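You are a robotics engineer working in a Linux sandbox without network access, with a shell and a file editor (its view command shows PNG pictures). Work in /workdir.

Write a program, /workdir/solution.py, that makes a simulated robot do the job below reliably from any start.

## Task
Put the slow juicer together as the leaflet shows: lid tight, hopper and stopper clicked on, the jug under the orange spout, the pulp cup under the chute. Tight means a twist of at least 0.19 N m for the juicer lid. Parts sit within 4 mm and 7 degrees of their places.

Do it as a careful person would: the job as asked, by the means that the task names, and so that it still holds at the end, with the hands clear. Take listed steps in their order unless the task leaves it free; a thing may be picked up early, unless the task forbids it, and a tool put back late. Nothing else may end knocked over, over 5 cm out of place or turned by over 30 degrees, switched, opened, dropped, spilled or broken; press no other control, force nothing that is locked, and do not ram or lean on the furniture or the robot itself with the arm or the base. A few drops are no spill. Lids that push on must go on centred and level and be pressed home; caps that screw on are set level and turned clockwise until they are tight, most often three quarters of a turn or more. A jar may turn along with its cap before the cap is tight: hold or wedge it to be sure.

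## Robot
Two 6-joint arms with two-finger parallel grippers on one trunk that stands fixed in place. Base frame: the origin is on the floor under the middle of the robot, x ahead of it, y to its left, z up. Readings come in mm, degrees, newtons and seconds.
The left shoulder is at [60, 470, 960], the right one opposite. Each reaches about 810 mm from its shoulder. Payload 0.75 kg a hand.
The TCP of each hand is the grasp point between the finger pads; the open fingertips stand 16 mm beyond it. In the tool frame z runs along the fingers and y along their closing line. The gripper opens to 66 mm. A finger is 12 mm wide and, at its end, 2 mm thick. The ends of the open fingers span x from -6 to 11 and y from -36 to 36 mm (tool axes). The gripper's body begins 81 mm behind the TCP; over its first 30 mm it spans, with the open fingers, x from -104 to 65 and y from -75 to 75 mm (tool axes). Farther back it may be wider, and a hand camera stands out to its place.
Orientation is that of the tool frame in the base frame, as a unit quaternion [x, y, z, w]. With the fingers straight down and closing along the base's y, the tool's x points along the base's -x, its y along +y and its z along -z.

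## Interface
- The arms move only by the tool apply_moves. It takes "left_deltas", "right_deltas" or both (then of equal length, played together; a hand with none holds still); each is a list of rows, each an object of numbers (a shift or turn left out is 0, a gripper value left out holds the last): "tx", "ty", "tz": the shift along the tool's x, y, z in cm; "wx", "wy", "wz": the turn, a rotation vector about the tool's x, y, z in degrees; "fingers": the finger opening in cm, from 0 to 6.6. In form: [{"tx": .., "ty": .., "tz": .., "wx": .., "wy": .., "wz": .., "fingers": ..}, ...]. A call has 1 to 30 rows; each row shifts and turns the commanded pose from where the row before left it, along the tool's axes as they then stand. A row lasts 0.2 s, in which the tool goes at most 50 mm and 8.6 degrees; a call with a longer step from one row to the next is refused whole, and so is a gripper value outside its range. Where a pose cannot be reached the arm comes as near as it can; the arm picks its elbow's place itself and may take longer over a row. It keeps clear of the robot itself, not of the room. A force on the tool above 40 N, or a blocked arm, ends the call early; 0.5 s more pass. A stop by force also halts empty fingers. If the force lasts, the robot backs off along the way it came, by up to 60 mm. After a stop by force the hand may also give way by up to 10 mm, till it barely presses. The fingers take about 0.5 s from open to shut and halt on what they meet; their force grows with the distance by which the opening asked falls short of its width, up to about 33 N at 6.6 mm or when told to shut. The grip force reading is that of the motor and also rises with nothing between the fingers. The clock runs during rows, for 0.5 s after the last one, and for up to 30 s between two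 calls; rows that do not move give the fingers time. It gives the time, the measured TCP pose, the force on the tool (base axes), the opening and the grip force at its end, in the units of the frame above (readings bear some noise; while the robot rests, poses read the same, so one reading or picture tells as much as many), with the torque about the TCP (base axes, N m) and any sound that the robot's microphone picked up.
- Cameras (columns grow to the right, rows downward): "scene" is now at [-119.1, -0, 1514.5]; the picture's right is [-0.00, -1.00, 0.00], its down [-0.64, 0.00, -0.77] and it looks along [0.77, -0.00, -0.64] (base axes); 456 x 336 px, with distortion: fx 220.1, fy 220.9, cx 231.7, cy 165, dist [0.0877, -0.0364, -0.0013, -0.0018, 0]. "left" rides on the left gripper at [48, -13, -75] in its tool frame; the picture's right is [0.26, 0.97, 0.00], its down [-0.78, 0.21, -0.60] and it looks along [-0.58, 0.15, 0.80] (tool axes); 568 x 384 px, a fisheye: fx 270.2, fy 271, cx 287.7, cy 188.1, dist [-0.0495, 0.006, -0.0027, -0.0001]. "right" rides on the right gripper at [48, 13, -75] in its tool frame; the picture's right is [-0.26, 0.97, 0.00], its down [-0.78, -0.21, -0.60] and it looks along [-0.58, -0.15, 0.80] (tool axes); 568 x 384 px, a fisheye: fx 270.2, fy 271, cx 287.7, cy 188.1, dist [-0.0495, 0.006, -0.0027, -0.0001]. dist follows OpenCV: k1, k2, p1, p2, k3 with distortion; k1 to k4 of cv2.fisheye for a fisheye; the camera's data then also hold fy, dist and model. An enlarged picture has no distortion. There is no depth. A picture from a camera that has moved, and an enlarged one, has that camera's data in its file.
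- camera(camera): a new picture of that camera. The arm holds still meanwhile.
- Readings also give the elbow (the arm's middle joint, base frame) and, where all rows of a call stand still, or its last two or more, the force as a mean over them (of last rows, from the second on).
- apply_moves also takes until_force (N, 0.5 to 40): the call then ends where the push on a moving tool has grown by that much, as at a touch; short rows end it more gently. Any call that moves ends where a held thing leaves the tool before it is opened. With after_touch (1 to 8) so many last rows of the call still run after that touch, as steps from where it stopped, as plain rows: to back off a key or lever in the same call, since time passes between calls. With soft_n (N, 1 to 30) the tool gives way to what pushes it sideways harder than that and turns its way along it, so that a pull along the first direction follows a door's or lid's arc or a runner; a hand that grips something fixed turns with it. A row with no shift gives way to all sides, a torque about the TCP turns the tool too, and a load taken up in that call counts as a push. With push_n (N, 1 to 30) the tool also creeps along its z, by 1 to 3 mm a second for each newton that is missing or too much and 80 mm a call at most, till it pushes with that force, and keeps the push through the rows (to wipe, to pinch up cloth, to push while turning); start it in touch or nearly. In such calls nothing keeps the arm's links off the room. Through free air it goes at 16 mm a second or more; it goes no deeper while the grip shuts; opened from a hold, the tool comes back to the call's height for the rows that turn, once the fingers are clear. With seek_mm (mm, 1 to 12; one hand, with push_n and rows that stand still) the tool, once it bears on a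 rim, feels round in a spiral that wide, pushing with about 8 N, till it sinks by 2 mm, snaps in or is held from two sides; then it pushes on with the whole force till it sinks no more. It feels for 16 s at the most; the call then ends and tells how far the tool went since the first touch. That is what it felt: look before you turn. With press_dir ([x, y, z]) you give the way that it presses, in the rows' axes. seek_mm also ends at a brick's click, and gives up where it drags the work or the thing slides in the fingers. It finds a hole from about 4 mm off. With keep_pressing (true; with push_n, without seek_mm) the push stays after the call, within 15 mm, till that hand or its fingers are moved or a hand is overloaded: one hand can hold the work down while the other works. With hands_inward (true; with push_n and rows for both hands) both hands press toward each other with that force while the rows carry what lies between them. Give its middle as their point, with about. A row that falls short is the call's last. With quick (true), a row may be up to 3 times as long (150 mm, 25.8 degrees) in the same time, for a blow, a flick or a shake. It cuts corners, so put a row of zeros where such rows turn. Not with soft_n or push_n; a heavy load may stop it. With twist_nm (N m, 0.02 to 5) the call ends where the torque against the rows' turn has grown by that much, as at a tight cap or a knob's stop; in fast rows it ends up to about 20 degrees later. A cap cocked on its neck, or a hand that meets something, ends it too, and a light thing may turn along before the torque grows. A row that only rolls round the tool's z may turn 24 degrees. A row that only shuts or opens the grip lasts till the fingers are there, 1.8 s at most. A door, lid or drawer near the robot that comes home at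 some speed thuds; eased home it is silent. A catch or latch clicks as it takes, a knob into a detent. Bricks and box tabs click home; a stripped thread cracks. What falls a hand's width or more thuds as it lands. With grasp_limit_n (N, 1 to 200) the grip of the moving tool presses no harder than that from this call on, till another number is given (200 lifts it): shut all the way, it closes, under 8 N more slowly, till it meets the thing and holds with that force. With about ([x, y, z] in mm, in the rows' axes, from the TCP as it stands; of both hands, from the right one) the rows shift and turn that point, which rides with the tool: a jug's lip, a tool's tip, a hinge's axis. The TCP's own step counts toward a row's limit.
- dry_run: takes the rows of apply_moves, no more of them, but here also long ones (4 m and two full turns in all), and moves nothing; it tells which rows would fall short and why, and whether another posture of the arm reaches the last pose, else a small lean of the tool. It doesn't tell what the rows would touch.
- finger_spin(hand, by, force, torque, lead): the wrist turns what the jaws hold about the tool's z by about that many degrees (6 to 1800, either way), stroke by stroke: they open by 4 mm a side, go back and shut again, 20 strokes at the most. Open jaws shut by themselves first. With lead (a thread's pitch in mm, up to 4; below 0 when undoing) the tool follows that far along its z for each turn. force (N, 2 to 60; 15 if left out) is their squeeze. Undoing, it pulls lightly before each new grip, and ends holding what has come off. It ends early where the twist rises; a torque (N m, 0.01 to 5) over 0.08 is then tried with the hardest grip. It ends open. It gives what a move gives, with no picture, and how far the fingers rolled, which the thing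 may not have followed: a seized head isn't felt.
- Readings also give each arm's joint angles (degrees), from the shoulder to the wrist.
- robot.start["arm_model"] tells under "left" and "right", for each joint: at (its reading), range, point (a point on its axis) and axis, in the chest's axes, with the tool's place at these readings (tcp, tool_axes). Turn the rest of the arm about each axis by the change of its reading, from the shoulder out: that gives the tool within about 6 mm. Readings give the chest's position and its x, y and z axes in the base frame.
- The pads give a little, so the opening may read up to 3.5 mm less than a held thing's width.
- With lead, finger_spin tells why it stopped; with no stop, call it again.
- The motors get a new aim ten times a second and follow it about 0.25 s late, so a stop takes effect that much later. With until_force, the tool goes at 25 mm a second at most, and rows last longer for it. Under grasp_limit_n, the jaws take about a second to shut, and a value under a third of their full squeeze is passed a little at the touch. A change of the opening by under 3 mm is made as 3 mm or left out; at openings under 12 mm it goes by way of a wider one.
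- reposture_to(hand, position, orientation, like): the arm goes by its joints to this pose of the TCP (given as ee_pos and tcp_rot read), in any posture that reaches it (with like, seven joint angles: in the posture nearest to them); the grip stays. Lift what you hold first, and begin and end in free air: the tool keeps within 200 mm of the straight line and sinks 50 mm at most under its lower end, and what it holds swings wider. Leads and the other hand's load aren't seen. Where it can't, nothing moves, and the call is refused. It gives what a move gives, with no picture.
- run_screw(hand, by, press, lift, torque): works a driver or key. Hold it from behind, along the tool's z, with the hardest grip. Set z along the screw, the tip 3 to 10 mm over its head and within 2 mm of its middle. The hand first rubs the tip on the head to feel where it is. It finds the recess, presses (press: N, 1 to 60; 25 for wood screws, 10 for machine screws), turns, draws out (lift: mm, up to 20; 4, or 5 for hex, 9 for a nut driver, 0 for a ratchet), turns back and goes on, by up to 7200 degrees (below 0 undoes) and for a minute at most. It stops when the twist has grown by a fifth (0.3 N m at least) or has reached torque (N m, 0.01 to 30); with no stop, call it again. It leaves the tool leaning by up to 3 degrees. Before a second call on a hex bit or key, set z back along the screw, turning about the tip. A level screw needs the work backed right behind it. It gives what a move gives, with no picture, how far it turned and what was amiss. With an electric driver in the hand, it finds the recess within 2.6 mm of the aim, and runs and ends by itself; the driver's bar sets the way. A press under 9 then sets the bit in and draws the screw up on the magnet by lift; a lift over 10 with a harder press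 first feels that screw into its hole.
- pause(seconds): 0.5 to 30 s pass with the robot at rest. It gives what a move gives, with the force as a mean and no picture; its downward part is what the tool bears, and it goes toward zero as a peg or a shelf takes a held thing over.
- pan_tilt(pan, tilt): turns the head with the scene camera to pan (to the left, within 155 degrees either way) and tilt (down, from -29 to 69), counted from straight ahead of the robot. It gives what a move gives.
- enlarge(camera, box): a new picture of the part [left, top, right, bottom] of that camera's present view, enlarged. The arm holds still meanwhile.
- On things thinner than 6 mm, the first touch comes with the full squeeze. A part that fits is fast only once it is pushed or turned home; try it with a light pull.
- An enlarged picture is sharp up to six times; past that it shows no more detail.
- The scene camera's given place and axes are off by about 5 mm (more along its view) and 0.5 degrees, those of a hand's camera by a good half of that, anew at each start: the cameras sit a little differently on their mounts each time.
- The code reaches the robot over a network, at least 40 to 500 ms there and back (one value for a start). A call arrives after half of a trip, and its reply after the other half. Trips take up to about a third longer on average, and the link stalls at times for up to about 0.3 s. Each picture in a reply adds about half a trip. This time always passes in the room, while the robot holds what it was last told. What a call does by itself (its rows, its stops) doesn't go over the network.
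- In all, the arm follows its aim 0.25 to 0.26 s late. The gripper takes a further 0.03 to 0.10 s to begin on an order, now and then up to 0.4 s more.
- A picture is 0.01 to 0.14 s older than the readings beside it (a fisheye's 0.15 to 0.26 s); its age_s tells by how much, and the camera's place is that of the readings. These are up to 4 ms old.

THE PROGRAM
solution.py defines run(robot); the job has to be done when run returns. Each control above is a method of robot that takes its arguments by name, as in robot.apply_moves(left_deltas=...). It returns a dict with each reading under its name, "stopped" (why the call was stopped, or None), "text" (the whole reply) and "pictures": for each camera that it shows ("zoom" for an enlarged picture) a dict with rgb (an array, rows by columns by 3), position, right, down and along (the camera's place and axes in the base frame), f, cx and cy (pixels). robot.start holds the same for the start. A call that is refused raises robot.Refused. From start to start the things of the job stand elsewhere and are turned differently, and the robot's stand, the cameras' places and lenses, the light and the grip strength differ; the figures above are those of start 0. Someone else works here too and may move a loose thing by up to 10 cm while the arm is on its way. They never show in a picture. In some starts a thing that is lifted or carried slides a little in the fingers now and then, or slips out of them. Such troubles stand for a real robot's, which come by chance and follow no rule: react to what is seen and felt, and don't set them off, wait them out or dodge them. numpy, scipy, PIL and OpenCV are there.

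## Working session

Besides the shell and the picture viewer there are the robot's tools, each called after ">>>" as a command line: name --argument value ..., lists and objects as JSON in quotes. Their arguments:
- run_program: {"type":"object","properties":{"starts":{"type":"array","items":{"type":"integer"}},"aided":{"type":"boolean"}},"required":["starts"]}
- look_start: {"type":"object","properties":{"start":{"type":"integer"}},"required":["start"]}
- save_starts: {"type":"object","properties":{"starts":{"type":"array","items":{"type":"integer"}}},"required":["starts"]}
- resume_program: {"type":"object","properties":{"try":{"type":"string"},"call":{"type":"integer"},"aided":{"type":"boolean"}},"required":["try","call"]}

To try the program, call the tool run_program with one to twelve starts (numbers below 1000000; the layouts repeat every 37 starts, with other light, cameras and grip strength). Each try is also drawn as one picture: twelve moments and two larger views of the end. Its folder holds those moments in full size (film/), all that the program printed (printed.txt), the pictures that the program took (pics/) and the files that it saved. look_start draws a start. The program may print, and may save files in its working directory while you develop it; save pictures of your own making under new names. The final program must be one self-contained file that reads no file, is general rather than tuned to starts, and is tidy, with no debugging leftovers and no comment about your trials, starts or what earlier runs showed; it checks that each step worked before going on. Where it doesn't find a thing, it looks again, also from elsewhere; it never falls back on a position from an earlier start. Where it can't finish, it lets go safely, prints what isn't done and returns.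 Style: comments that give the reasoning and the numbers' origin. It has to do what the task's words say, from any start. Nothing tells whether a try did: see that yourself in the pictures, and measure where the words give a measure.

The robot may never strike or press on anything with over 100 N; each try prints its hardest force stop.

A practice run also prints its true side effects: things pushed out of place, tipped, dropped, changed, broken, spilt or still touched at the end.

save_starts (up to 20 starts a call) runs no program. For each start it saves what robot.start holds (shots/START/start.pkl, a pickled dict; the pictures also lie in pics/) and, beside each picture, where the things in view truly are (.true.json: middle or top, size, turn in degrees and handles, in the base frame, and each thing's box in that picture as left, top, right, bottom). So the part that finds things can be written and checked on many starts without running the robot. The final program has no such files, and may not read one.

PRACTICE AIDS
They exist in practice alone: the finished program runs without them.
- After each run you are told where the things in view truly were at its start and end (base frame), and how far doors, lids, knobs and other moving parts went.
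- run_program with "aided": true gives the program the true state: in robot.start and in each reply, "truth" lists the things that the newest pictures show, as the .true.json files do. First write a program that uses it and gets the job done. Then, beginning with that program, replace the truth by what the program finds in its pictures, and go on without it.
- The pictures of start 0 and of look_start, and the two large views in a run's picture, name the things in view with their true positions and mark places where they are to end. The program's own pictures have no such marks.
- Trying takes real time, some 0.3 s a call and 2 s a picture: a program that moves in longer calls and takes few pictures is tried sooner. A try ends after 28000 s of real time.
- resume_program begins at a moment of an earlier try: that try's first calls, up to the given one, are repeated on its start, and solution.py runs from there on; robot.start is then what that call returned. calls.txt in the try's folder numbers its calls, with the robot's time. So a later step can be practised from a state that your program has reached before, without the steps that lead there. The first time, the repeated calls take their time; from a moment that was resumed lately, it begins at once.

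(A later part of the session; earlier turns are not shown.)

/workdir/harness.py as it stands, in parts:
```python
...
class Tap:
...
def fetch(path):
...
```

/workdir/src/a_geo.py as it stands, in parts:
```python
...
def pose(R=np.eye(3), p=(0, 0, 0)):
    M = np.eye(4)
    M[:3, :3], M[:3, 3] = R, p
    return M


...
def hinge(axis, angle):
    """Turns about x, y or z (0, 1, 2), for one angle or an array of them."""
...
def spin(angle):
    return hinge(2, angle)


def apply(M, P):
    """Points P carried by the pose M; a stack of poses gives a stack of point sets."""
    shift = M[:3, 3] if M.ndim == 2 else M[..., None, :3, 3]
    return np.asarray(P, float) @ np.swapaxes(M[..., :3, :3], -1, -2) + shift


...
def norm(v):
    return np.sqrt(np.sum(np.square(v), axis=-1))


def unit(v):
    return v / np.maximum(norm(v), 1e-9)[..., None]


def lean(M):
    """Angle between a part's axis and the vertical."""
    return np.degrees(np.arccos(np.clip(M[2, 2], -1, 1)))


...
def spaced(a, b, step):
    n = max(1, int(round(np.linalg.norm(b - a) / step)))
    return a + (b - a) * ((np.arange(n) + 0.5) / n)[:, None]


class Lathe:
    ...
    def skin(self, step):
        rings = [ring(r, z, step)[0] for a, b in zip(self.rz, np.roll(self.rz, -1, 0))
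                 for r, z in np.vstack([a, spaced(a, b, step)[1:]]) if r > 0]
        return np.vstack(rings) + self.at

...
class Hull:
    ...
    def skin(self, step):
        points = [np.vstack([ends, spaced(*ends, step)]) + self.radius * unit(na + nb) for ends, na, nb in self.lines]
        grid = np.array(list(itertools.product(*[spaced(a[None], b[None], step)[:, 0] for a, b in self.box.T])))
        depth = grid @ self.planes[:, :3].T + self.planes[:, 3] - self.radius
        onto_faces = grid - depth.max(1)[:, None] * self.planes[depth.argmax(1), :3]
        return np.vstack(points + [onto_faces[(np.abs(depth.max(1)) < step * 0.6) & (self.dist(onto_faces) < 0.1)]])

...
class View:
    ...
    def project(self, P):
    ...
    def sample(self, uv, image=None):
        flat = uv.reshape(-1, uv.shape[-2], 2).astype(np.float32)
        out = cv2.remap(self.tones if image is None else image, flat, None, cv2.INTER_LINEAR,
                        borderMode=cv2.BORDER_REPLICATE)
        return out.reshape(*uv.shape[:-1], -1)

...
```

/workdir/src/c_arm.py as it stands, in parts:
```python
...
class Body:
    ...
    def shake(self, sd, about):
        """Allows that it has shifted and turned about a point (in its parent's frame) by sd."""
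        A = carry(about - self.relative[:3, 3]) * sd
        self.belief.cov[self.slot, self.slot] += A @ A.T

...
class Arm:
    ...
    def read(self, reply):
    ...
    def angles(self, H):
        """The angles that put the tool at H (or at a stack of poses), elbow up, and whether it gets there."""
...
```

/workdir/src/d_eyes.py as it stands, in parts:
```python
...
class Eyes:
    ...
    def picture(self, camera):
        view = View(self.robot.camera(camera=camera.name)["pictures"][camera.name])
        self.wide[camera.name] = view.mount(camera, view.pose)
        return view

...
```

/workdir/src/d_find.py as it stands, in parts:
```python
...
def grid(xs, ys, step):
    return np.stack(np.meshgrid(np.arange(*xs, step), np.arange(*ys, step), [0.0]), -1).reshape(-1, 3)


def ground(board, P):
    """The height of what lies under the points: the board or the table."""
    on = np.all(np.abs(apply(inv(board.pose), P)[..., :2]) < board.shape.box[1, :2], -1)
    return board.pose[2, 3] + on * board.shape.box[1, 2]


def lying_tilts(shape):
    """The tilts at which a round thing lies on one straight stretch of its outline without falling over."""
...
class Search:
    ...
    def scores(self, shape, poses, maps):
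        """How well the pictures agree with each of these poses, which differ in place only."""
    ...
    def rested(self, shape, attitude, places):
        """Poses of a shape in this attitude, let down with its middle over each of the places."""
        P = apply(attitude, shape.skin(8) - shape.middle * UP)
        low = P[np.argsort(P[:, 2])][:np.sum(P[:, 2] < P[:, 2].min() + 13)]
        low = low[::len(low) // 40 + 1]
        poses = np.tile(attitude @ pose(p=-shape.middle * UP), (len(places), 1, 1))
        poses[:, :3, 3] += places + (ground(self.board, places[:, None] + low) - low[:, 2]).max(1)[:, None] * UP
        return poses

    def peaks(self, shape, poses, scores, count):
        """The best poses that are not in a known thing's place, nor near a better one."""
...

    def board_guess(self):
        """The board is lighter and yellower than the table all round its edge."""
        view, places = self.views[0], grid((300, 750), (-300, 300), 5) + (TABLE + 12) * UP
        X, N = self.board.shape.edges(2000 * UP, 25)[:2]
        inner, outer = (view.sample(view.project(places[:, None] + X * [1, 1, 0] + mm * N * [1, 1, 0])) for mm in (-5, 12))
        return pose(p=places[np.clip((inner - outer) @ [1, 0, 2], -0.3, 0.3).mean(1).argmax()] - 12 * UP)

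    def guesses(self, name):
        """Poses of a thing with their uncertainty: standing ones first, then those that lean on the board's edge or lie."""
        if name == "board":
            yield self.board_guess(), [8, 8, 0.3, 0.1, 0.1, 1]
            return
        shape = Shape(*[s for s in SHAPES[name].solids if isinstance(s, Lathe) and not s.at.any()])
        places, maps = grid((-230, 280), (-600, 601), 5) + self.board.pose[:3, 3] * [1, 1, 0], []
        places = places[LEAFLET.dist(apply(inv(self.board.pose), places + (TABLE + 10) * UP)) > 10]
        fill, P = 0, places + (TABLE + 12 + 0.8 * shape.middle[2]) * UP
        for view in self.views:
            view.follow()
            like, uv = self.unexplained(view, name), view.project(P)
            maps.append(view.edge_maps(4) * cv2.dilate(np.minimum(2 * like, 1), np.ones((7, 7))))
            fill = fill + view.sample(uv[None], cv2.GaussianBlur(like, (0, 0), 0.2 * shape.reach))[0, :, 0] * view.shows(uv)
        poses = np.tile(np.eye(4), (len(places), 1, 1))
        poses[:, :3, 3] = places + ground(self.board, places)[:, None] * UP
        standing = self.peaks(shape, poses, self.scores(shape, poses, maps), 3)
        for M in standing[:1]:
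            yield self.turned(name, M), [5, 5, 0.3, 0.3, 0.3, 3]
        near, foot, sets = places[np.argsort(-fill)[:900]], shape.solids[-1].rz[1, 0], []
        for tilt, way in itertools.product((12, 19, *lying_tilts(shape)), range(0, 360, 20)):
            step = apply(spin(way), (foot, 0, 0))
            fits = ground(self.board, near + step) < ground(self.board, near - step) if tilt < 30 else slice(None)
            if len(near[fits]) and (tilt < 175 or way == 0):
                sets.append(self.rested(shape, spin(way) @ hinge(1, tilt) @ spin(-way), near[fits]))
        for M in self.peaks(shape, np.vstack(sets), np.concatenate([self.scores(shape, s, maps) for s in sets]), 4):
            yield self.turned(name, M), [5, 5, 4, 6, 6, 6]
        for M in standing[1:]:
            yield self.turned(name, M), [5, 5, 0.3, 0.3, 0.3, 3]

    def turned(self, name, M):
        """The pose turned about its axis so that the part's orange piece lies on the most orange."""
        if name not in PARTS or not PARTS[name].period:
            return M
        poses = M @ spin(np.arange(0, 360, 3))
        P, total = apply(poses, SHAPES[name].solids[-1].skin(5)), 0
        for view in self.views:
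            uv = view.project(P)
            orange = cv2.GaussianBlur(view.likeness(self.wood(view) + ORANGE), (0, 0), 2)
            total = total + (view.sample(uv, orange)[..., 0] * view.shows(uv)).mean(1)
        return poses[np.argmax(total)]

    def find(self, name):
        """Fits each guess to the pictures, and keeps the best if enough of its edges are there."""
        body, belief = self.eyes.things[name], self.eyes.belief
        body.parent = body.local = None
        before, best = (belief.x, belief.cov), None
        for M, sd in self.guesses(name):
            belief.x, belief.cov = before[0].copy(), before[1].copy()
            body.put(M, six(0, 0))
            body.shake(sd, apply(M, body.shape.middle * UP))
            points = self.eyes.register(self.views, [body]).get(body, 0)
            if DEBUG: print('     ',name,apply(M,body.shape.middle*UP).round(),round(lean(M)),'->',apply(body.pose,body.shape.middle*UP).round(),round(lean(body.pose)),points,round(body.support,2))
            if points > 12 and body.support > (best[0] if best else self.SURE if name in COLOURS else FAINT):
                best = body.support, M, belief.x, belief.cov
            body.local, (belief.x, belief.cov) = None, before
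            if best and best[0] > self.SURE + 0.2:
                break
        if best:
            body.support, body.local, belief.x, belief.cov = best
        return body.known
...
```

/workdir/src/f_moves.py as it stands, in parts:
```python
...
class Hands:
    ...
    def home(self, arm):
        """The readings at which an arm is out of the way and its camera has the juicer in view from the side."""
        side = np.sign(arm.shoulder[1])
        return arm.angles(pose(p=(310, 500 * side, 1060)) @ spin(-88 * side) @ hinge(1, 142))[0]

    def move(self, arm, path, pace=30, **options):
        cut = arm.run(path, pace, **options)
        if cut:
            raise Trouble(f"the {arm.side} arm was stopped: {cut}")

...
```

```bash
cd /workdir; python3 - <<'E'
s=open('src/d_find.py').read()
old=s[s.index('        poses = np.tile(np.eye(4), (len(places), 1, 1))\n        poses[:, :3, 3] = places + ground'):s.index('    def turned(')]
s=s.replace(old,'''        poses = self.rested(shape, np.eye(4), places)
        poses = poses[poses[:, 2, 3] < ground(self.board, places) + 1]
        standing = self.peaks(shape, poses, self.scores(shape, poses, maps), 3)
        for M in standing[:1]:
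            yield self.turned(name, M), [5, 5, 0.3, 0.3, 0.3, 3]
        near, foot = places[np.argsort(-fill)[:900]], shape.solids[-1].rz[1, 0]
        for tilts, sd in (((11, 15, 20), [7, 7, 0.5, 4, 4, 4]), (lying_tilts(shape), [5, 5, 1.5, 4, 4, 8])):
            sets = []
            for tilt, way in itertools.product(tilts, range(0, 360, 20)):
                poses = self.rested(shape, spin(way) @ hinge(1, tilt) @ spin(-way), near)
                if tilt < 30:  # leaning, it touches the table with one side of its foot and has the other over the board
                    low, high = (apply(poses, apply(spin(way), (s * foot, 0, 0))[None])[:, 0] for s in (1, -1))
                    poses = poses[(low[:, 2] < TABLE + 4) & (ground(self.board, high) > TABLE + 6)]
                if len(poses) and (tilt < 175 or way == 0):
                    sets.append(poses)
            if sets:
                for M in self.peaks(shape, np.vstack(sets), np.concatenate([self.scores(shape, s, maps) for s in sets]), 3):
                    yield self.turned(name, M), sd
        for M in standing[1:]:
            yield self.turned(name, M), [5, 5, 0.3, 0.3, 0.3, 3]

''')
s=s.replace('''        P = apply(attitude, shape.skin(8) - shape.middle * UP)
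        low = P[np.argsort(P[:, 2])][:np.sum(P[:, 2] < P[:, 2].min() + 13)]
        low = low[::len(low) // 40 + 1]
''','''        P = apply(attitude, shape.skin(5) - shape.middle * UP)
        low = P[ConvexHull(P).vertices]
        low = low[low[:, 2] < low[:, 2].min() + 13]
''')
s=s.replace('''            body.shake(sd, apply(M, body.shape.middle * UP))
''','''            P = apply(M, body.shape.skin(8))
            body.shake(sd, P[P[:, 2] < P[:, 2].min() + 1].mean(0))  # it stays on the ground where it touches
''')
s=s.replace('''            if points > 12 and body.support > (best[0] if best else self.SURE if name in COLOURS else FAINT):
                best = body.support, M, belief.x, belief.cov
''','''            merit = body.support - 0.12 * (lean(M) > 30)  # from one side a standing thing may look like a lying one
            if points > 12 and body.support > (self.SURE if name in COLOURS else FAINT) and (not best or merit > best[0]):
                best = merit, body.support, M, belief.x, belief.cov
''')
s=s.replace("self.SURE + 0.2:","self.SURE + 0.15:").replace("            body.support, body.local, belief.x, belief.cov = best","            body.support, body.local, belief.x, belief.cov = best[1:]")
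open('src/d_find.py','w').write(s)
E
D=1 V=1 OMP_NUM_THREADS=1 python3 tmp/find.py 0 | grep -v score | head -8 | cut -c1-250
```

```text
      board [500. 175. 751.] 0 -> [506. 173. 751.] 0 545 0.47
      motor [426. -17. 838.] 0 -> [425. -18. 838.] 0 248 0.92
      lid [672. -16. 794.] 0 -> [672. -14. 794.] 0 179 0.54
      lid [ 587. -246.  797.] 11 -> [ 595. -244.  787.] 1 171 0.76
      cup [480. 247. 807.] 0 -> [480. 247. 807.] 0 134 0.82
      sieve [ 440. -179.  772.] 0 -> [ 438. -179.  772.] 0 133 0.89
      strainer [670. 347. 791.] 0 -> [673. 348. 791.] 0 130 0.9
      pusher [419. 411. 807.] 0 -> [420. 412. 807.] 0 110 0.67
```

View /workdir/tmp/m.jpg

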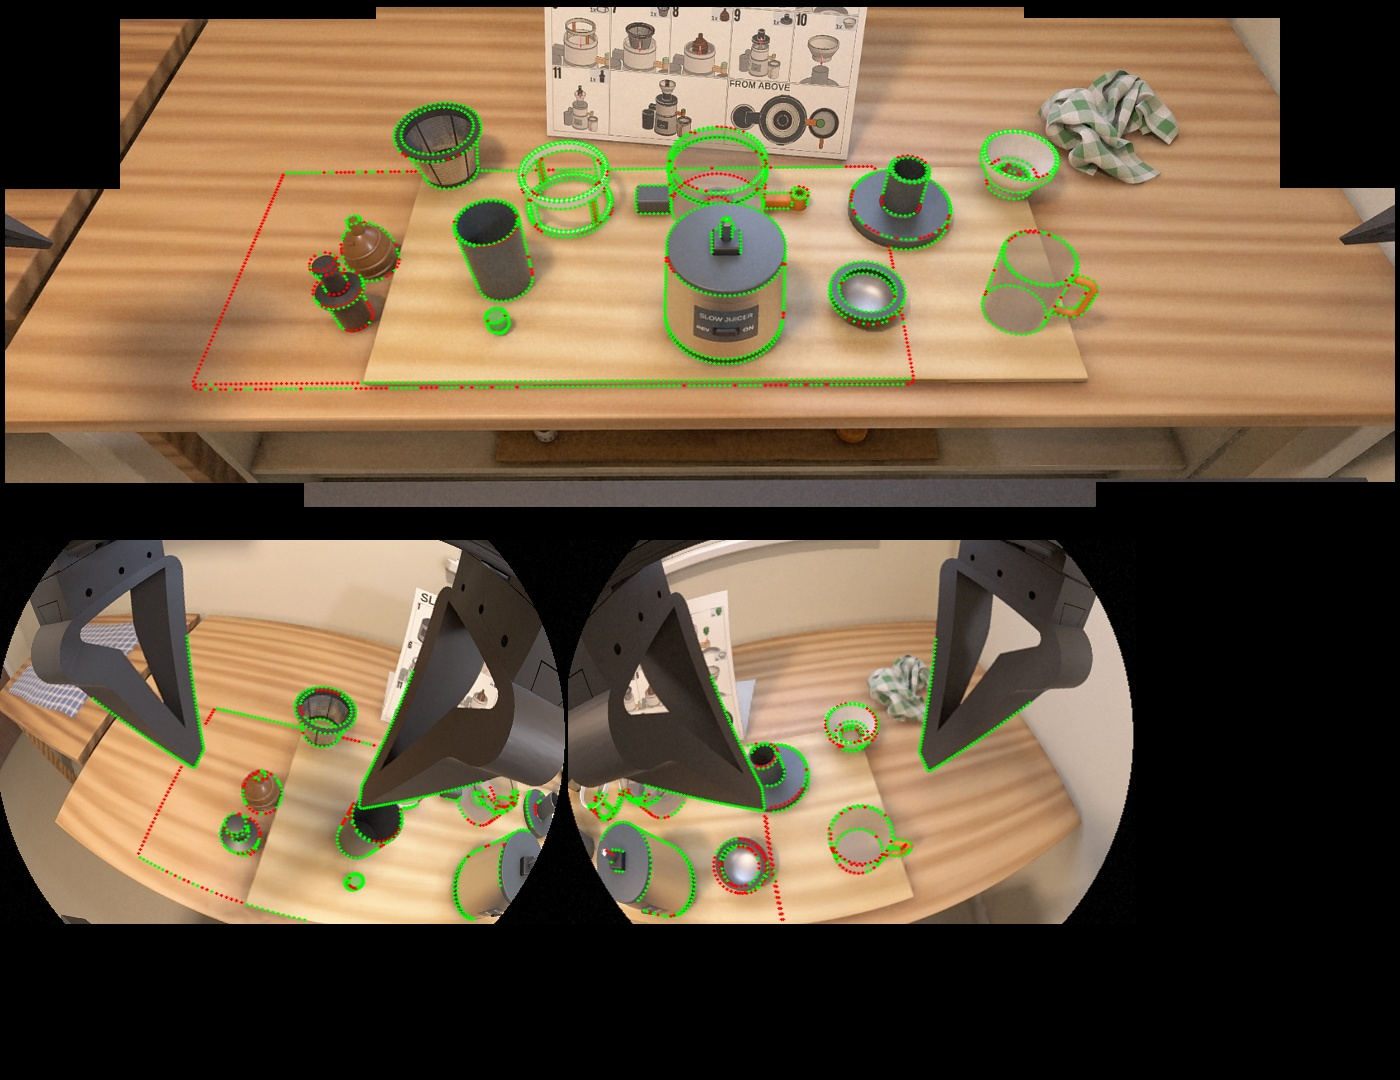

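```bash
cd /workdir; cat > tmp/board.py <<'E'
import sys; sys.path.insert(0,'/workdir')
from exp import *
import glob
for d in sorted(glob.glob('runs/02[89]_start*')):
    J,views=fetch(d+'/look0016.pkl'); T=J.robot.truth; view=views[0]
    true=np.array(T['motor']['centre'][:2])+[85,0]
    places=grid((300,750),(-300,300),4)+(TABLE+12)*UP
    corners=np.array([(-170,-400,0),(170,-400,0),(170,400,0),(-170,400,0)],float)
    out=[]
    for w,offs,cl in (([1,0,2],(-8,8),0.2),([0.5,0,4],(-8,8),0.2),([0,0,4],(-8,8),0.3),([0.5,0.5,4],(-6,10),0.3)):
        total=0
        for a,b in zip(corners,np.roll(corners,-1,0)):
            X=places[:,None]+spaced(a,b,norm(b-a)/24); n=np.cross(unit(b-a),UP)
            inner,outer=(view.sample(view.project(X+mm*n)) for mm in offs)
            total=total+np.minimum(np.median((inner-outer)@w,1),cl)
        k=total.argmax(); far=norm(places[:,:2]-places[k,:2])>30
        out.append(f'{(places[k,:2]-true).round()} {total[k]:.2f}/{total[far].max():.2f}')
    print(d[5:],' | '.join(out))
E
OMP_NUM_THREADS=1 python3 tmp/board.py
```

```text
028_start0 [-10.   2.] 0.76/0.58 | [-14.   2.] 0.80/0.61 | [-10.   2.] 1.15/0.84 | [-10.   2.] 0.98/0.80
028_start1 [-10.   0.] 0.62/0.60 | [-14.  -4.] 0.67/0.63 | [-14.   0.] 0.96/0.73 | [-14.   0.] 0.93/0.80
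028_start2 [ 4. -4.] 0.80/0.63 | [ 4. -8.] 0.80/0.66 | [ 4. -4.] 1.16/0.91 | [ 4. -4.] 1.20/0.93
028_start3 [-4. -4.] 0.80/0.66 | [-4. -4.] 0.80/0.66 | [-4. -4.] 1.20/0.90 | [-4.  4.] 1.20/0.93
028_start4 [ 8. 26.] 0.80/0.61 | [ 4. 26.] 0.80/0.54 | [ 8. 26.] 1.20/0.72 | [ 4. 22.] 1.20/0.80
028_start5 [-4.  2.] 0.61/0.61 | [-4. 10.] 0.68/0.61 | [ 4. 10.] 0.97/0.78 | [-4.  2.] 1.01/0.86
028_start6 [0. 0.] 0.80/0.61 | [ 0. -8.] 0.80/0.63 | [0. 0.] 1.09/0.88 | [0. 0.] 1.13/0.92
028_start7 [-2.  2.] 0.80/0.64 | [-6. -2.] 0.80/0.67 | [-2. -2.] 1.20/0.89 | [-2.  2.] 1.20/0.90
028_start8 [ 2. -4.] 0.67/0.63 | [-10.  -4.] 0.80/0.65 | [-10.  -4.] 1.18/0.77 | [-10.  -4.] 0.92/0.90
028_start9 [-8. -8.] 0.80/0.62 | [-8. -8.] 0.80/0.63 | [-4. -4.] 1.20/0.89 | [-8. -8.] 1.20/0.90
029_start10 [-8. 10.] 0.71/0.61 | [-8.  6.] 0.80/0.59 | [0. 6.] 1.17/0.77 | [-4.  6.] 1.10/0.86
029_start11 [-6.  0.] 0.80/0.62 | [-10.   0.] 0.80/0.61 | [-6.  0.] 1.20/0.78 | [-10.   4.] 1.20/0.91
029_start12 [ 0. -4.] 0.75/0.61 | [-8. -4.] 0.80/0.70 | [-8. -4.] 1.18/0.99 | [ 0. -4.] 0.92/0.88
029_start13 [-6.  6.] 0.80/0.62 | [-10.   6.] 0.80/0.64 | [-10.   6.] 1.20/0.83 | [-2.  6.] 1.15/0.75
029_start15 [ 0. 10.] 0.80/0.58 | [-4. 10.] 0.80/0.64 | [-4. 14.] 1.20/0.82 | [ 4. 14.] 1.08/0.80
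029_start17 [10.  6.] 0.80/0.67 | [10.  2.] 0.80/0.67 | [14.  6.] 1.19/0.80 | [14.  6.] 1.20/0.97
029_start18 [ 4. -4.] 0.80/0.64 | [ 4. -8.] 0.80/0.68 | [ 8. -8.] 1.20/0.89 | [ 4. -4.] 1.20/0.76
029_start19 [-4. -2.] 0.80/0.64 | [-4. -2.] 0.80/0.68 | [4. 2.] 1.20/0.95 | [-4.  2.] 1.20/0.93
```

```bash
cd /workdir; python3 - <<'E'
s=open('src/d_find.py').read()
old=s[s.index('    def board_guess(self):'):s.index('    def guesses(self')]
s=s.replace(old,'''    def board_guess(self):
        """The board is yellower than the table along all four sides, whatever else stands on parts of them."""
        view, places, total = self.views[0], grid((300, 750), (-300, 300), 4) + (TABLE + 12) * UP, 0
        corners = self.board.shape.box[1] * np.array([(-1, -1, 0), (1, -1, 0), (1, 1, 0), (-1, 1, 0)])
        for a, b in zip(corners, np.roll(corners, -1, 0)):
            X, outward = places[:, None] + spaced(a, b, norm(b - a) / 24), np.cross(unit(b - a), UP)
            inner, outer = (view.sample(view.project(X + mm * outward))[..., 2] for mm in (-8, 8))
            total = total + np.tanh(np.median(inner - outer, 1) / 0.06)
        return pose(p=places[total.argmax()] - 12 * UP)

''')
open('src/d_find.py','w').write(s)
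E
(OMP_NUM_THREADS=1 python3 tmp/find.py 0 1 2 3 4 5 6 7 8 > tmp/f1.txt 2>&1 &  OMP_NUM_THREADS=1 python3 tmp/find.py 9 10 11 12 13 15 17 18 19 > tmp/f2.txt 2>&1; wait); cat tmp/f1.txt tmp/f2.txt | sed 's/ lean 0\/0//g; s/ dyaw 0//g; s/| stopper MISSING//' | cut -c1-300
```

```text
0 11s motor [-0.8  3.7  0.1] sup 0.92 
    3s ['stopper'] motor [-1.3  3.6  0.3] sup 0.88
1 11s motor [-9.7 -1.   0. ] sup 0.91 
    3s ['stopper'] motor [-9.8 -1.1  0.1] sup 0.81
2 11s motor [ 5.5 -3.3  0.1] sup 0.90 
    15s ['bowl', 'stopper'] motor [ 4.7 -2.6  0.3] sup 0.84
3 10s motor [ 0.5 -1.7  0. ] sup 0.90 
    3s ['stopper'] motor [ 0.1 -1.4  0.2] sup 0.87
4 11s motor [ 8.9 18.3  0.1] sup 0.90  | strainer [-1.6  3.9 -0.7] lean 10/14 sup 0.67
    7s ['strainer', 'stopper'] motor [ 7.9 16.3  0.2] sup 0.76 | bowl [ 0.7  2.1 -0.2] dyaw 1 sup 0.51 | strainer [-3.5  3.5  1.3] lean 14/14 sup 0.68 | auger [-2.   3.6  0.3] sup 0.64
5 10s motor [1.4 7.4 0.1] sup 0.93 
    5s ['bowl', 'stopper'] motor [1.  7.  0.2] sup 0.86
6 10s motor [ 4.9 -6.5  0.1] sup 0.93 | jug [-3.9 -1.1 -0.1] dyaw -1 sup 0.74  | strainer [ 3.8 -2.  -0.1] sup 0.85 | hopper [-4.5 -2.4 -0.1] sup 0.83
    7s ['cup', 'hopper', 'jug', 'stopper'] motor [ 4.6 -6.7  0.2] sup 0.71
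7 12s motor [-1.1  2.7  0.1] sup 0.94 
    2s ['stopper'] motor [-1.5  2.   0.2] sup 0.80 | cup [ 1.2  1.2 -0.3] sup 0.54
8 9s motor [-3.6 -3.8  0.1] sup 0.93 
    2s ['stopper'] motor [-4.1 -3.5  0.3] sup 0.83
9 12s motor [-3.6 -4.7  0. ] sup 0.92  | strainer [-0.5  2.8 -1.5] lean 14/17 sup 0.68
    3s ['stopper'] motor [-3.7 -4.6  0.1] sup 0.90 | strainer [ 0.2  2.8 -1.7] lean 14/17 sup 0.52
10 10s motor [-0.2  5.6  0.1] sup 0.91 
    5s ['bowl', 'stopper'] motor [-0.3  5.5  0.2] sup 0.87
11 13s motor [-1.2  4.3  0.1] sup 0.92  | strainer [-1.8  2.7  0.1] lean 10/14 sup 0.69 | auger [  5.    2.  -12.7] lean 119/0 sup 0.82
    8s ['strainer', 'auger', 'stopper'] motor [-2.2  3.7  0.3] sup 0.76 | strainer [-6.3  1.9  3.5] lean 14/14 sup 0.64
12 13s motor [ 0.5 -2.5  0.1] sup 0.93 | cup [ 5.9  3.4 -0.6] lean 16/15 sup 0.90 | jug [-5.3 -0.7 -0.1] dyaw -1 sup 0.69  | strainer [ 6.5 -0.3 -1.5] lean 12/16 sup 0.72 | lid [-3.5 -2.2 -0.1] sup 0.90 | hopper [-6.1 -3.3 -0.1] sup 0.88
    3s ['stopper'] motor [ 0.1 -2.2  0.1] sup 0.75 | cup [ 6.   3.5 -0.8] lean 16/15 sup 0.67 | jug [-5.4 -0.8 -0. ] dyaw -1 sup 0.60 | stopper [ 4.1  0.4 -0.1] sup 0.83 | strainer [ 6.5 -0.5 -1.3] lean 12/16 sup 0.55 | hopper [-5.6 -3.7 -0.1] sup 0.75
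13 16s motor [0.1 5.  0. ] sup 0.89  | strainer [ 1.3  4.4 -2. ] lean 11/14 sup 0.70 | auger [-5.   0.9  2. ] lean 12/14 sup 0.70
    2s ['stopper'] motor [-0.2  5.   0.1] sup 0.88 | cup [-1.3  0.9 -0. ] sup 0.51 | strainer [ 1.2  4.5 -2. ] lean 11/14 sup 0.56 | auger [-4.5  1.3  1.7] lean 12/14 sup 0.74
15 9s motor [ 4.6 11.5 -0. ] sup 0.88 
    2s ['stopper'] motor [ 4.3 10.5  0.1] sup 0.86
17 10s motor [12.5  5.9  0.1] sup 0.91 
    3s ['stopper'] motor [11.6  5.5  0.2] sup 0.87
18 9s motor [10.2 -4.6  0.1] sup 0.91 
    3s ['stopper'] motor [ 9.7 -4.3  0.1] sup 0.91 | cup [ 2.5  1.7 -0.1] sup 0.50
19 13s motor [-0.3  4.4  0.1] sup 0.94  | auger [  7.5   2.2 -12.4] lean 120/0 sup 0.81
    6s ['auger', 'stopper'] motor [-0.8  5.   0.2] sup 0.85 | stopper [ 0.3 -1.2  0.8] lean 89/63 sup 0.88
```

```bash
cd /workdir
cat > solution.py <<'E'
import sys; sys.path.insert(0,'/workdir')
from exp import *
def run(robot):
    J=Hands(Tap(robot)); L,R=J.arms; robot=J.robot; E=J.eyes
    J.move(R,[J.home(R)],40)
    q0=L.angles(pose(p=(430,90,1040))@spin(-45)@hinge(1,160))[0]; print(q0)
    J.move(L,[q0],40)
    v=E.picture(L.camera); print('pic',(L.angles(v.pose@inv(L.camera.local))[0]-L.q).round(3), v.lens['right'],v.lens['position'])
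    rng=np.random.default_rng(0)
    for k in range(5):
        J.move(L,[q0+rng.normal(0,2,6)],10)
        t0=time.time()
        print(k,'  0',(L.q-L.aim).round(2))
        for s in (2,4,8,16):
            L.read(robot.pause(seconds=s)); print(k,f'{s:3d}',(L.q-L.aim).round(2))
        print('real',round(time.time()-t0,1))
E
```

```text
(no output)
```

>>> run_program --starts '[1]' --aided true

```text
start 1: the program ran to its end; ended at 181 s after 28 calls; force stops 0; side effects: none; picture: runs/030_start1/film.png
truly, at the start (base frame, mm): juice jug middle [420.0, -268.0, 803.0], turned -113.0 degrees; froth sieve middle [424.0, -51.0, 772.0], turned 87.0 degrees; pulp cup middle [391.0, 450.0, 807.0], turned -90.0 degrees; juicer bowl middle [604.0, 119.0, 796.0], turned -90.0 degrees; wiper cage middle [604.0, 315.0, 788.0], turned -90.0 degrees; juicer strainer middle [604.0, 455.0, 791.0], turned -90.0 degrees; juicer auger middle [486.0, 490.0, 794.0], turned 32.0 degrees; juicer pusher middle [402.0, 366.0, 807.0], turned 73.0 degrees; spout stopper middle [376.0, 533.0, 759.0], turned 28.0 degrees; juicer lid middle [604.0, -95.0, 794.0], turned -90.0 degrees; juicer hopper middle [569.0, -258.0, 782.0], turned 144.0 degrees; juicer motor middle [421.0, 120.0, 838.0], turned -90.0 degrees; long bamboo board middle [506.0, 120.0, 751.0], turned -90.0 degrees
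truly, at the end (base frame, mm): juice jug middle [420.0, -268.0, 803.0], turned -113.0 degrees; froth sieve middle [424.0, -51.0, 772.0], turned 87.0 degrees; pulp cup middle [391.0, 450.0, 807.0], turned -90.0 degrees; juicer bowl middle [604.0, 119.0, 796.0], turned -90.0 degrees; wiper cage middle [604.0, 315.0, 788.0], turned -90.0 degrees; juicer strainer middle [604.0, 455.0, 791.0], turned -90.0 degrees; juicer auger middle [486.0, 490.0, 794.0], turned 32.0 degrees; juicer pusher middle [402.0, 366.0, 807.0], turned 73.0 degrees; spout stopper middle [376.0, 533.0, 759.0], turned 28.0 degrees; juicer lid middle [604.0, -95.0, 794.0], turned -90.0 degrees; juicer hopper middle [569.0, -258.0, 782.0], turned 144.0 degrees; juicer motor middle [421.0, 120.0, 838.0], turned -90.0 degrees; long bamboo board middle [506.0, 120.0, 751.0], turned -90.0 degrees; juicer leaflet middle [812.0, 160.0, 878.0], turned -90.0 degrees
[-45.88  32.02  56.41   0.32  71.57  -0.92]
pic [ 0.07 -0.02  0.07 -0.05 -0.11  0.07] [ 0.52  0.85 -0.07] [ 372.7  130.  1093.3]
0   0 [-0.53  1.97 -0.51  0.98  0.39 -0.38]
0   2 [-0.51  1.87 -0.39  0.99  0.31 -0.38]
0   4 [-0.45  1.75 -0.29  0.97  0.27 -0.38]
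0   8 [-0.4   1.53 -0.14  0.89  0.22 -0.38]
0  16 [-0.35  1.24 -0.15  0.87  0.21 -0.38]
real 16.9
1   0 [-0.32 -0.27  0.36  0.57  0.1  -0.03]
1   2 [-0.3  -0.23  0.22  0.57  0.14 -0.03]
1   4 [-0.23 -0.15  0.05  0.56  0.19 -0.03]
1   8 [-0.18 -0.06 -0.04  0.48  0.2  -0.03]
1  16 [-0.13  0.13 -0.15  0.46  0.29 -0.03]
real 13.1
2   0 [-0.03  2.04 -0.14  0.61  0.5  -0.07]
2   2 [-0.03  1.95 -0.25  0.61  0.58 -0.07]
2   4 [-0.1   1.87 -0.47  0.62  0.57 -0.07]
2   8 [-0.13  1.67 -0.59  0.61  0.64 -0.07]
2  16 [-0.15  1.36 -0.48  0.6   0.46 -0.07]
real 13.5
3   0 [-0.2  -0.39 -0.13  0.43  0.08 -0.28]
3   2 [-0.21 -0.27 -0.13  0.53  0.07 -0.28]
3   4 [-0.15 -0.23 -0.06  0.51  0.07 -0.28]
3   8 [-0.13 -0.07 -0.07  0.52  0.13 -0.28]
3  16 [-0.15  0.09 -0.09  0.61  0.14 -0.28]
real 13.6
4   0 [-0.41  1.65  0.33  0.82  0.21 -0.32]
4   2 [-0.24  1.6   0.23  0.51  0.23 -0.02]
4   4 [-0.23  1.47  0.15  0.51  0.22 -0.02]
4   8 [-0.22  1.24  0.1   0.52  0.19 -0.02]
4  16 [-0.22  1.01  0.    0.52  0.2  -0.02]
real 14.8
```

```bash
cd /workdir; cat runs/025_start1/solution.py; cut -c1-200 runs/025_start1/printed.txt | tail -14; grep -l grasp_limit runs/*/solution.py
```

```text
import sys; sys.path.insert(0,'/workdir')
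from exp import *
def run(robot):
    J=load(robot,'/workdir/runs/020_start1/ck_down.pkl'); spy(J)
    class S: start=pickle.load(open('/workdir/shots/1/start.pkl','rb'))
    for a in J.arms:
        b=Arm(S,a.side,Belief()); a.sense,a.zero=b.sense,b.zero
    L,R=J.arms; t=J.t
    arm,body,base,goal,at,foot=tools(J,t,'hopper')
    arm.press(arm.pose,foot(),-5*UP); print(arm.miss(at(0),foot()))
    arm.grip(14,3); body.put(body.pose,six(1,1)); arm.held=None
    J.move(arm,arm.line(shifted(arm.pose,30*UP)),10)
    arm.grip(66); J.look(arm,body.pose[:3,3],True); print(err(J,'hopper'),tr(J,'hopper'))
    J.rest(R); arm=L; arm.grip(66)
    P=np.array([11,0,-4.]); top=lambda: apply(body.pose,(0,0,50))
    az=np.degrees(np.arctan2(*(top()-arm.shoulder)[1::-1]))
    H=lambda h: pose(p=top()+h*UP)@spin(az)@hinge(1,180-35)@pose(p=-P)
    print(arm.reading_for(H(0)))
    J.travel(arm,H(35)); J.look(arm,body.pose[:3,3],True); J.move(arm,arm.line(H(6)),8); print(arm.miss(H(0),P)); J.look(arm,body.pose[:3,3],True)
    save(J,'wedge')
    for f in (3,8,13,18,23,28,33):
        G=H(-arm.miss(H(0),P)[2]) if f>3 else H(0)
        print(arm.press(G,P,-f*UP)); heard='heard' in arm.reply['text']; J.eyes.zoom(J.eyes.head,body.pose[:3,3],260)
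        print(f,J.robot.n,arm.miss(H(0),P),arm.force,arm.opening,tr(J,'hopper','lid','motor'))
        if heard: break
    J.look(arm,body.pose[:3,3],True)
    J.move(arm,arm.line(H(40)),10,touching=True); body.shake(six(1,1),body.pose[:3,3]); J.look(arm,body.pose[:3,3],True)
    print(err(J,'hopper'),tr(J,'hopper'))
    save(J,'pressed')
(array([-43.65,  22.08,  72.05,   2.5 ,  55.46,   3.43]), np.True_)
[ 1.23 -0.28 -4.84 -0.3  -0.15  0.2 ]
== checkpoint wedge at call 487 t=735.6
None
3 489 [ 0.21  0.45 -0.18  0.34  0.11 -0.08] [ 2.1 -1.7 11.6] 65.4 hopper [422.0, 120.0, 1032.0] tilt 0 yaw -166 z [1007.0, 1057.0] | lid [421.0, 120.0, 983.0] tilt 0 yaw 68 z [946.0, 1020.0] | motor [
None
8 491 [0.19 0.2  0.03 0.29 0.22 0.06] [ 0.5 -2.4 14.5] 65.2 hopper [422.0, 120.0, 1032.0] tilt 0 yaw -166 z [1007.0, 1057.0] | lid [421.0, 120.0, 983.0] tilt 0 yaw 68 z [946.0, 1020.0] | motor [421.0,
None
13 493 [ 0.39 -0.55  0.44  0.01  0.21 -0.03] [ 0.2 -0.9 17.4] 65.0 hopper [421.0, 121.0, 1031.0] tilt 1 yaw -166 z [1006.0, 1057.0] | lid [421.0, 120.0, 983.0] tilt 0 yaw 68 z [946.0, 1020.0] | motor 
   [494] apply_moves None ['heard: snap']
None
18 495 [ 1.   -0.99  1.08  0.08 -0.05  0.2 ] [ 4.4 -4.7 23.7] 64.8 hopper [421.0, 121.0, 1031.0] tilt 0 yaw -167 z [1005.0, 1056.0] | lid [421.0, 120.0, 983.0] tilt 0 yaw 68 z [946.0, 1020.0] | motor 
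hopper: est-true [ 0.2 -1.   0.6] lean 0.2/0 yaw -166.1/-166 foot 1006.6/1006.0 sup 0.79 hopper [421.0, 120.0, 1031.0] tilt 0 yaw -166 z [1006.0, 1056.0]
== checkpoint pressed at call 502 t=751.6
runs/018_start1/solution.py
```

```bash
cd /workdir; cat runs/018_start1/solution.py; cut -c1-220 runs/018_start1/printed.txt | tail -42; tail -22 runs/013_start1/solution.py
```

```text
import sys; sys.path.insert(0,'/workdir')
from exp import *
def run(robot):
    J=load(robot,'/workdir/runs/016_start1/ck_end.pkl'); spy(J)
    for a in J.arms: a.bias=np.zeros(6); a.drag=a.DRAG.copy(); a.grip(66)
    L,R=J.arms; J.rest(R); lid=J.things['lid']
    cost,hold,span=J.planner.stroke(L); print(cost,span,hold)
    axis=lambda: pose(p=lid.pose[:3,3])@spin(yaw(lid0))
    lid0=lid.pose
    at=lambda th,h=0: shifted(axis()@spin(-th)@hold,h*UP)
    J.travel(L,at(0,50)); J.look(L,lid.pose[:3,3],True); print(err(J,'lid'))
    J.move(L,L.line(at(0)),12); J.look(L,lid.pose[:3,3],True); print(err(J,'lid')); J.trim(L,at(0),PAD,.8); print(L.miss(at(0),PAD))
    J.hold,J.span,J.lid0=hold,span,lid0
    save(J,'around')
    for k in range(5):
        L.grip(0,6,grasp_limit_n=12); print('shut',state(L))
        for th in np.arange(30,span+1,30):
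            J.move(L,L.line(at(th-15),at(th)),20,touching=True)
            T=np.array(L.reply['left_torque']); F=L.force
            robot_=J.robot.enlarge(camera='scene',box=[170.,80.,250.,140.])
            print('  ',J.robot.n,th,L.miss(at(th),PAD),F,T,'Tz %.2f'%(T[2]+np.cross(L.pose[:3,3]-lid.pose[:3,3],F)[2]/1000),tr(J,'lid','bowl','motor'))
        L.grip(66,3,grasp_limit_n=200)
        J.move(L,L.line(*[at(th) for th in np.arange(th-15,-1,-15)]),30); J.look(L,lid.pose[:3,3],True); print(err(J,'lid'));  J.trim(L,at(0),PAD,.8)
        save(J,f's{k}')
   385 150 [ 0.59 -2.28  3.73 -0.65 -0.32 -0.51] [-12.9   8.7  -2.8] [-0.06 -0.38  0.15] Tz 0.20 lid [420.0, 121.0, 987.0] tilt 1 yaw -164 z [949.0, 1025.0] | bowl [421.0, 114.0, 922.0] tilt 1 yaw -3 z [881.0, 963.0] | m
lid: est-true [ 0.2 -1.   5. ] lean 0.0/0 yaw -15.8/-164 foot 954.0/949.0 sup 0.43
== checkpoint s0 at call 396 t=582.0
shut gap 49.0 grip 10.0 F [ 2.2 -2.   7.1] q [-51.3  41.1  46.9  21.6  92.7 -77.2]
   399 30 [ 0.29 -0.29 -0.54  0.45  0.1  -0.42] [  9.9 -12.3   3.8] [0.19 0.1  0.27] Tz 0.29 lid [421.0, 120.0, 986.0] tilt 0 yaw 168 z [949.0, 1023.0] | bowl [421.0, 114.0, 921.0] tilt 0 yaw -3 z [882.0, 960.0] | motor 
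   401 60 [ 0.63 -0.29  0.89  0.28  0.15 -0.18] [ 11.4 -11.7   1.5] [0.27 0.05 0.15] Tz 0.16 lid [421.0, 120.0, 985.0] tilt 0 yaw 138 z [948.0, 1022.0] | bowl [421.0, 114.0, 921.0] tilt 0 yaw -3 z [882.0, 960.0] | motor 
   403 90 [ 0.64 -1.01  1.25 -0.14 -0.23 -0.64] [-8.2  6.8  0.6] [-0.11 -0.29  0.09] Tz 0.10 lid [421.0, 121.0, 984.0] tilt 0 yaw 109 z [947.0, 1022.0] | bowl [421.0, 114.0, 921.0] tilt 0 yaw -3 z [882.0, 961.0] | motor 
   405 120 [ 0.29 -1.63  2.1  -0.14 -0.08 -0.57] [-8.   5.6 -0.7] [-0.04 -0.33  0.12] Tz 0.14 lid [421.0, 121.0, 984.0] tilt 1 yaw 79 z [946.0, 1021.0] | bowl [421.0, 114.0, 922.0] tilt 1 yaw -3 z [881.0, 962.0] | motor 
   407 150 [-1.04 -2.18  1.3  -0.59 -0.15 -1.22] [-12.8   9.1  -1.2] [-0.16 -0.23  0.25] Tz 0.31 lid [421.0, 120.0, 983.0] tilt 0 yaw 68 z [946.0, 1020.0] | bowl [421.0, 114.0, 921.0] tilt 0 yaw -3 z [882.0, 960.0] | mot
lid: est-true [ 0.2 -1.   8. ] lean 0.0/0 yaw -15.8/68 foot 954.0/946.0 sup 0.35
== checkpoint s1 at call 416 t=630.6
shut gap 49.6 grip 9.7 F [ 2.5 -5.9  3.6] q [-51.1  41.2  47.   20.9  92.8 -76.5]
   419 30 [ 0.27 -0.34  0.73  0.45 -0.08 -0.94] [  8.5 -10.6   2.7] [0.27 0.12 0.39] Tz 0.41 lid [421.0, 120.0, 983.0] tilt 0 yaw 68 z [946.0, 1020.0] | bowl [421.0, 114.0, 921.0] tilt 0 yaw -3 z [882.0, 960.0] | motor [
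   421 60 [ 1.   -0.61  1.49  0.11 -0.14 -0.62] [ 4.  -6.1  0.6] [-0.06 -0.19  0.16] Tz 0.17 lid [421.0, 120.0, 983.0] tilt 0 yaw 68 z [946.0, 1020.0] | bowl [421.0, 114.0, 921.0] tilt 0 yaw -3 z [882.0, 960.0] | motor [
   423 90 [ 1.05 -2.22  0.64 -0.15 -0.45 -1.63] [-11.9  10.    0.4] [-0.13 -0.27  0.32] Tz 0.34 lid [421.0, 120.0, 983.0] tilt 0 yaw 68 z [946.0, 1020.0] | bowl [421.0, 114.0, 921.0] tilt 0 yaw -3 z [882.0, 960.0] | moto
   425 120 [-0.3  -5.55  0.67 -0.6  -0.83 -1.91] [-6.7  6.3  0.6] [ 0.13 -0.02  0.49] Tz 0.54 lid [421.0, 120.0, 983.0] tilt 0 yaw 67 z [946.0, 1020.0] | bowl [421.0, 114.0, 921.0] tilt 0 yaw -3 z [882.0, 960.0] | motor 
   427 150 [-5.08 -8.73  0.65 -0.89 -0.12 -2.25] [-3.8  7.7  0.7] [ 0.09 -0.01  0.29] Tz 0.37 lid [421.0, 119.0, 983.0] tilt 1 yaw 67 z [946.0, 1021.0] | bowl [421.0, 113.0, 922.0] tilt 1 yaw -3 z [881.0, 962.0] | motor 
lid: est-true [ 0.2 -1.   8. ] lean 0.0/0 yaw -15.8/68 foot 954.0/946.0 sup 0.35
== checkpoint s2 at call 436 t=679.6
shut gap 49.6 grip 9.5 F [-9.9 10.5  0.2] q [-51.2  41.5  46.6  21.   93.1 -76.5]
   439 30 [ 0.31 -0.35  0.65  0.42  0.02 -1.08] [ 10.4 -13.6   3.6] [0.31 0.11 0.38] Tz 0.40 lid [421.0, 120.0, 983.0] tilt 0 yaw 67 z [946.0, 1020.0] | bowl [421.0, 114.0, 921.0] tilt 0 yaw -3 z [882.0, 960.0] | motor [
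   441 60 [ 1.75 -1.22  1.72 -0.08 -0.08 -0.57] [ 8.8 -9.8  3.4] [0.23 0.18 0.22] Tz 0.23 lid [421.0, 120.0, 983.0] tilt 0 yaw 67 z [946.0, 1020.0] | bowl [421.0, 114.0, 921.0] tilt 0 yaw -3 z [882.0, 960.0] | motor [421
   443 90 [ 1.01 -2.65  1.06  0.02 -0.36 -1.52] [-8.3  6.1 -0.7] [-0.04 -0.33  0.43] Tz 0.45 lid [421.0, 120.0, 983.0] tilt 0 yaw 67 z [946.0, 1020.0] | bowl [421.0, 114.0, 921.0] tilt 0 yaw -3 z [882.0, 960.0] | motor [
   445 120 [-1.73 -4.82  0.11 -0.64 -0.21 -1.71] [-10.8   9.3  -0.2] [-0.02 -0.33  0.41] Tz 0.49 lid [423.0, 119.0, 984.0] tilt 1 yaw 66 z [945.0, 1022.0] | bowl [422.0, 114.0, 922.0] tilt 1 yaw -5 z [881.0, 963.0] | mot
   447 150 [ -9.11 -12.95  -0.16  -1.12   0.59  -2.29] [-9.7 15.9 -0.6] [-0.16 -0.25  0.23] Tz 0.52 lid [422.0, 118.0, 984.0] tilt 1 yaw 66 z [945.0, 1023.0] | bowl [422.0, 113.0, 922.0] tilt 1 yaw -4 z [880.0, 964.0] | 
lid: est-true [-0.8 -2.   7.9] lean 0.0/0 yaw -15.8/66 foot 953.9/946.0 sup 0.36
== checkpoint s3 at call 454 t=722.6
shut gap 49.2 grip 9.9 F [-4.1  5.2 -0.5] q [-52.1  41.4  47.2  23.1  92.8 -78.3]
   457 30 [ 5.56 -0.11 -3.56  0.66 -0.15 -0.33] [ 1.1 -6.1  7.8] [0.39 0.33 0.36] Tz 0.40 lid [430.0, 120.0, 984.0] tilt 2 yaw 65 z [944.0, 1024.0] | bowl [427.0, 114.0, 923.0] tilt 2 yaw -5 z [881.0, 964.0] | motor [425
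   459 60 [ 2.63 -4.55 -8.59  0.32  0.56 -0.34] [-3.1  1.6  6.2] [ 0.13 -0.09  0.07] Tz 0.08 lid [438.0, 112.0, 989.0] tilt 7 yaw 65 z [943.0, 1034.0] | bowl [432.0, 110.0, 927.0] tilt 7 yaw -5 z [876.0, 978.0] | motor [
   [460] apply_moves stopped in row 6 (left hand): the held thing left the tool; the commanded pose is now the measured one ['stopped in row 6 (left hand): the held thing left the tool; the commanded pose is now the meas
Traceback (most recent call last):
  File "solution.py", line 18, in run
    J.move(L,L.line(at(th-15),at(th)),20,touching=True)
    ~~~~~~^^^^^^^^^^^^^^^^^^^^^^^^^^^^^^^^^^^^^^^^^^^^^
  File "/workdir/src/f_moves.py", line 22, in move
    raise Trouble(f"the {arm.side} arm was stopped: {cut}")
src.c_arm.Trouble: the left arm was stopped: stopped in row 6 (left hand): the held thing left the tool; the commanded pose is now the measured one
import sys; sys.path.insert(0,'/workdir')
from exp import *
def run(robot):
    J=load(robot,'/workdir/runs/012_start1/ck_over.pkl'); spy(J)
    L,R=J.arms; S=J.things['stopper']
    steady(J,L,'bowl',lambda H: np.where(apply(H,PAD[None])[...,0,1]>45,0,np.inf))
    at=lambda h: finger_at(R,apply(S.pose,(0,0,28+h)),20)
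    J.look(R,S.pose[:3,3]); J.trim(R,at(6),TIP,.5);print('  ',J.robot.n,tr(J,'stopper','bowl','motor'))
    print(R.miss(at(6),TIP)); save(J,'over')
    for f in (3,6,10,15,22,30):
        R.send([{'tx':0}]*6,push_n=f,press_dir=down(R),keep_pressing=True)
        print(f,R.miss(at(0),TIP),state(R),R.reply['t'],R.reply['left_wrist_force'])
        J.look(R,S.pose[:3,3]); print('  ',J.robot.n,tr(J,'stopper','bowl','motor'))
    q=R.q.copy(); R.send([{'tx':0}]*2); print(R.q-q,state(R))
    J.move(R,R.line(shifted(R.pose,40*UP)),10); print(R.miss(at(0),TIP))
    L.grip(20,3)
    J.look(R,S.pose[:3,3]); print('  ',J.robot.n,tr(J,'stopper','bowl','motor'))
```

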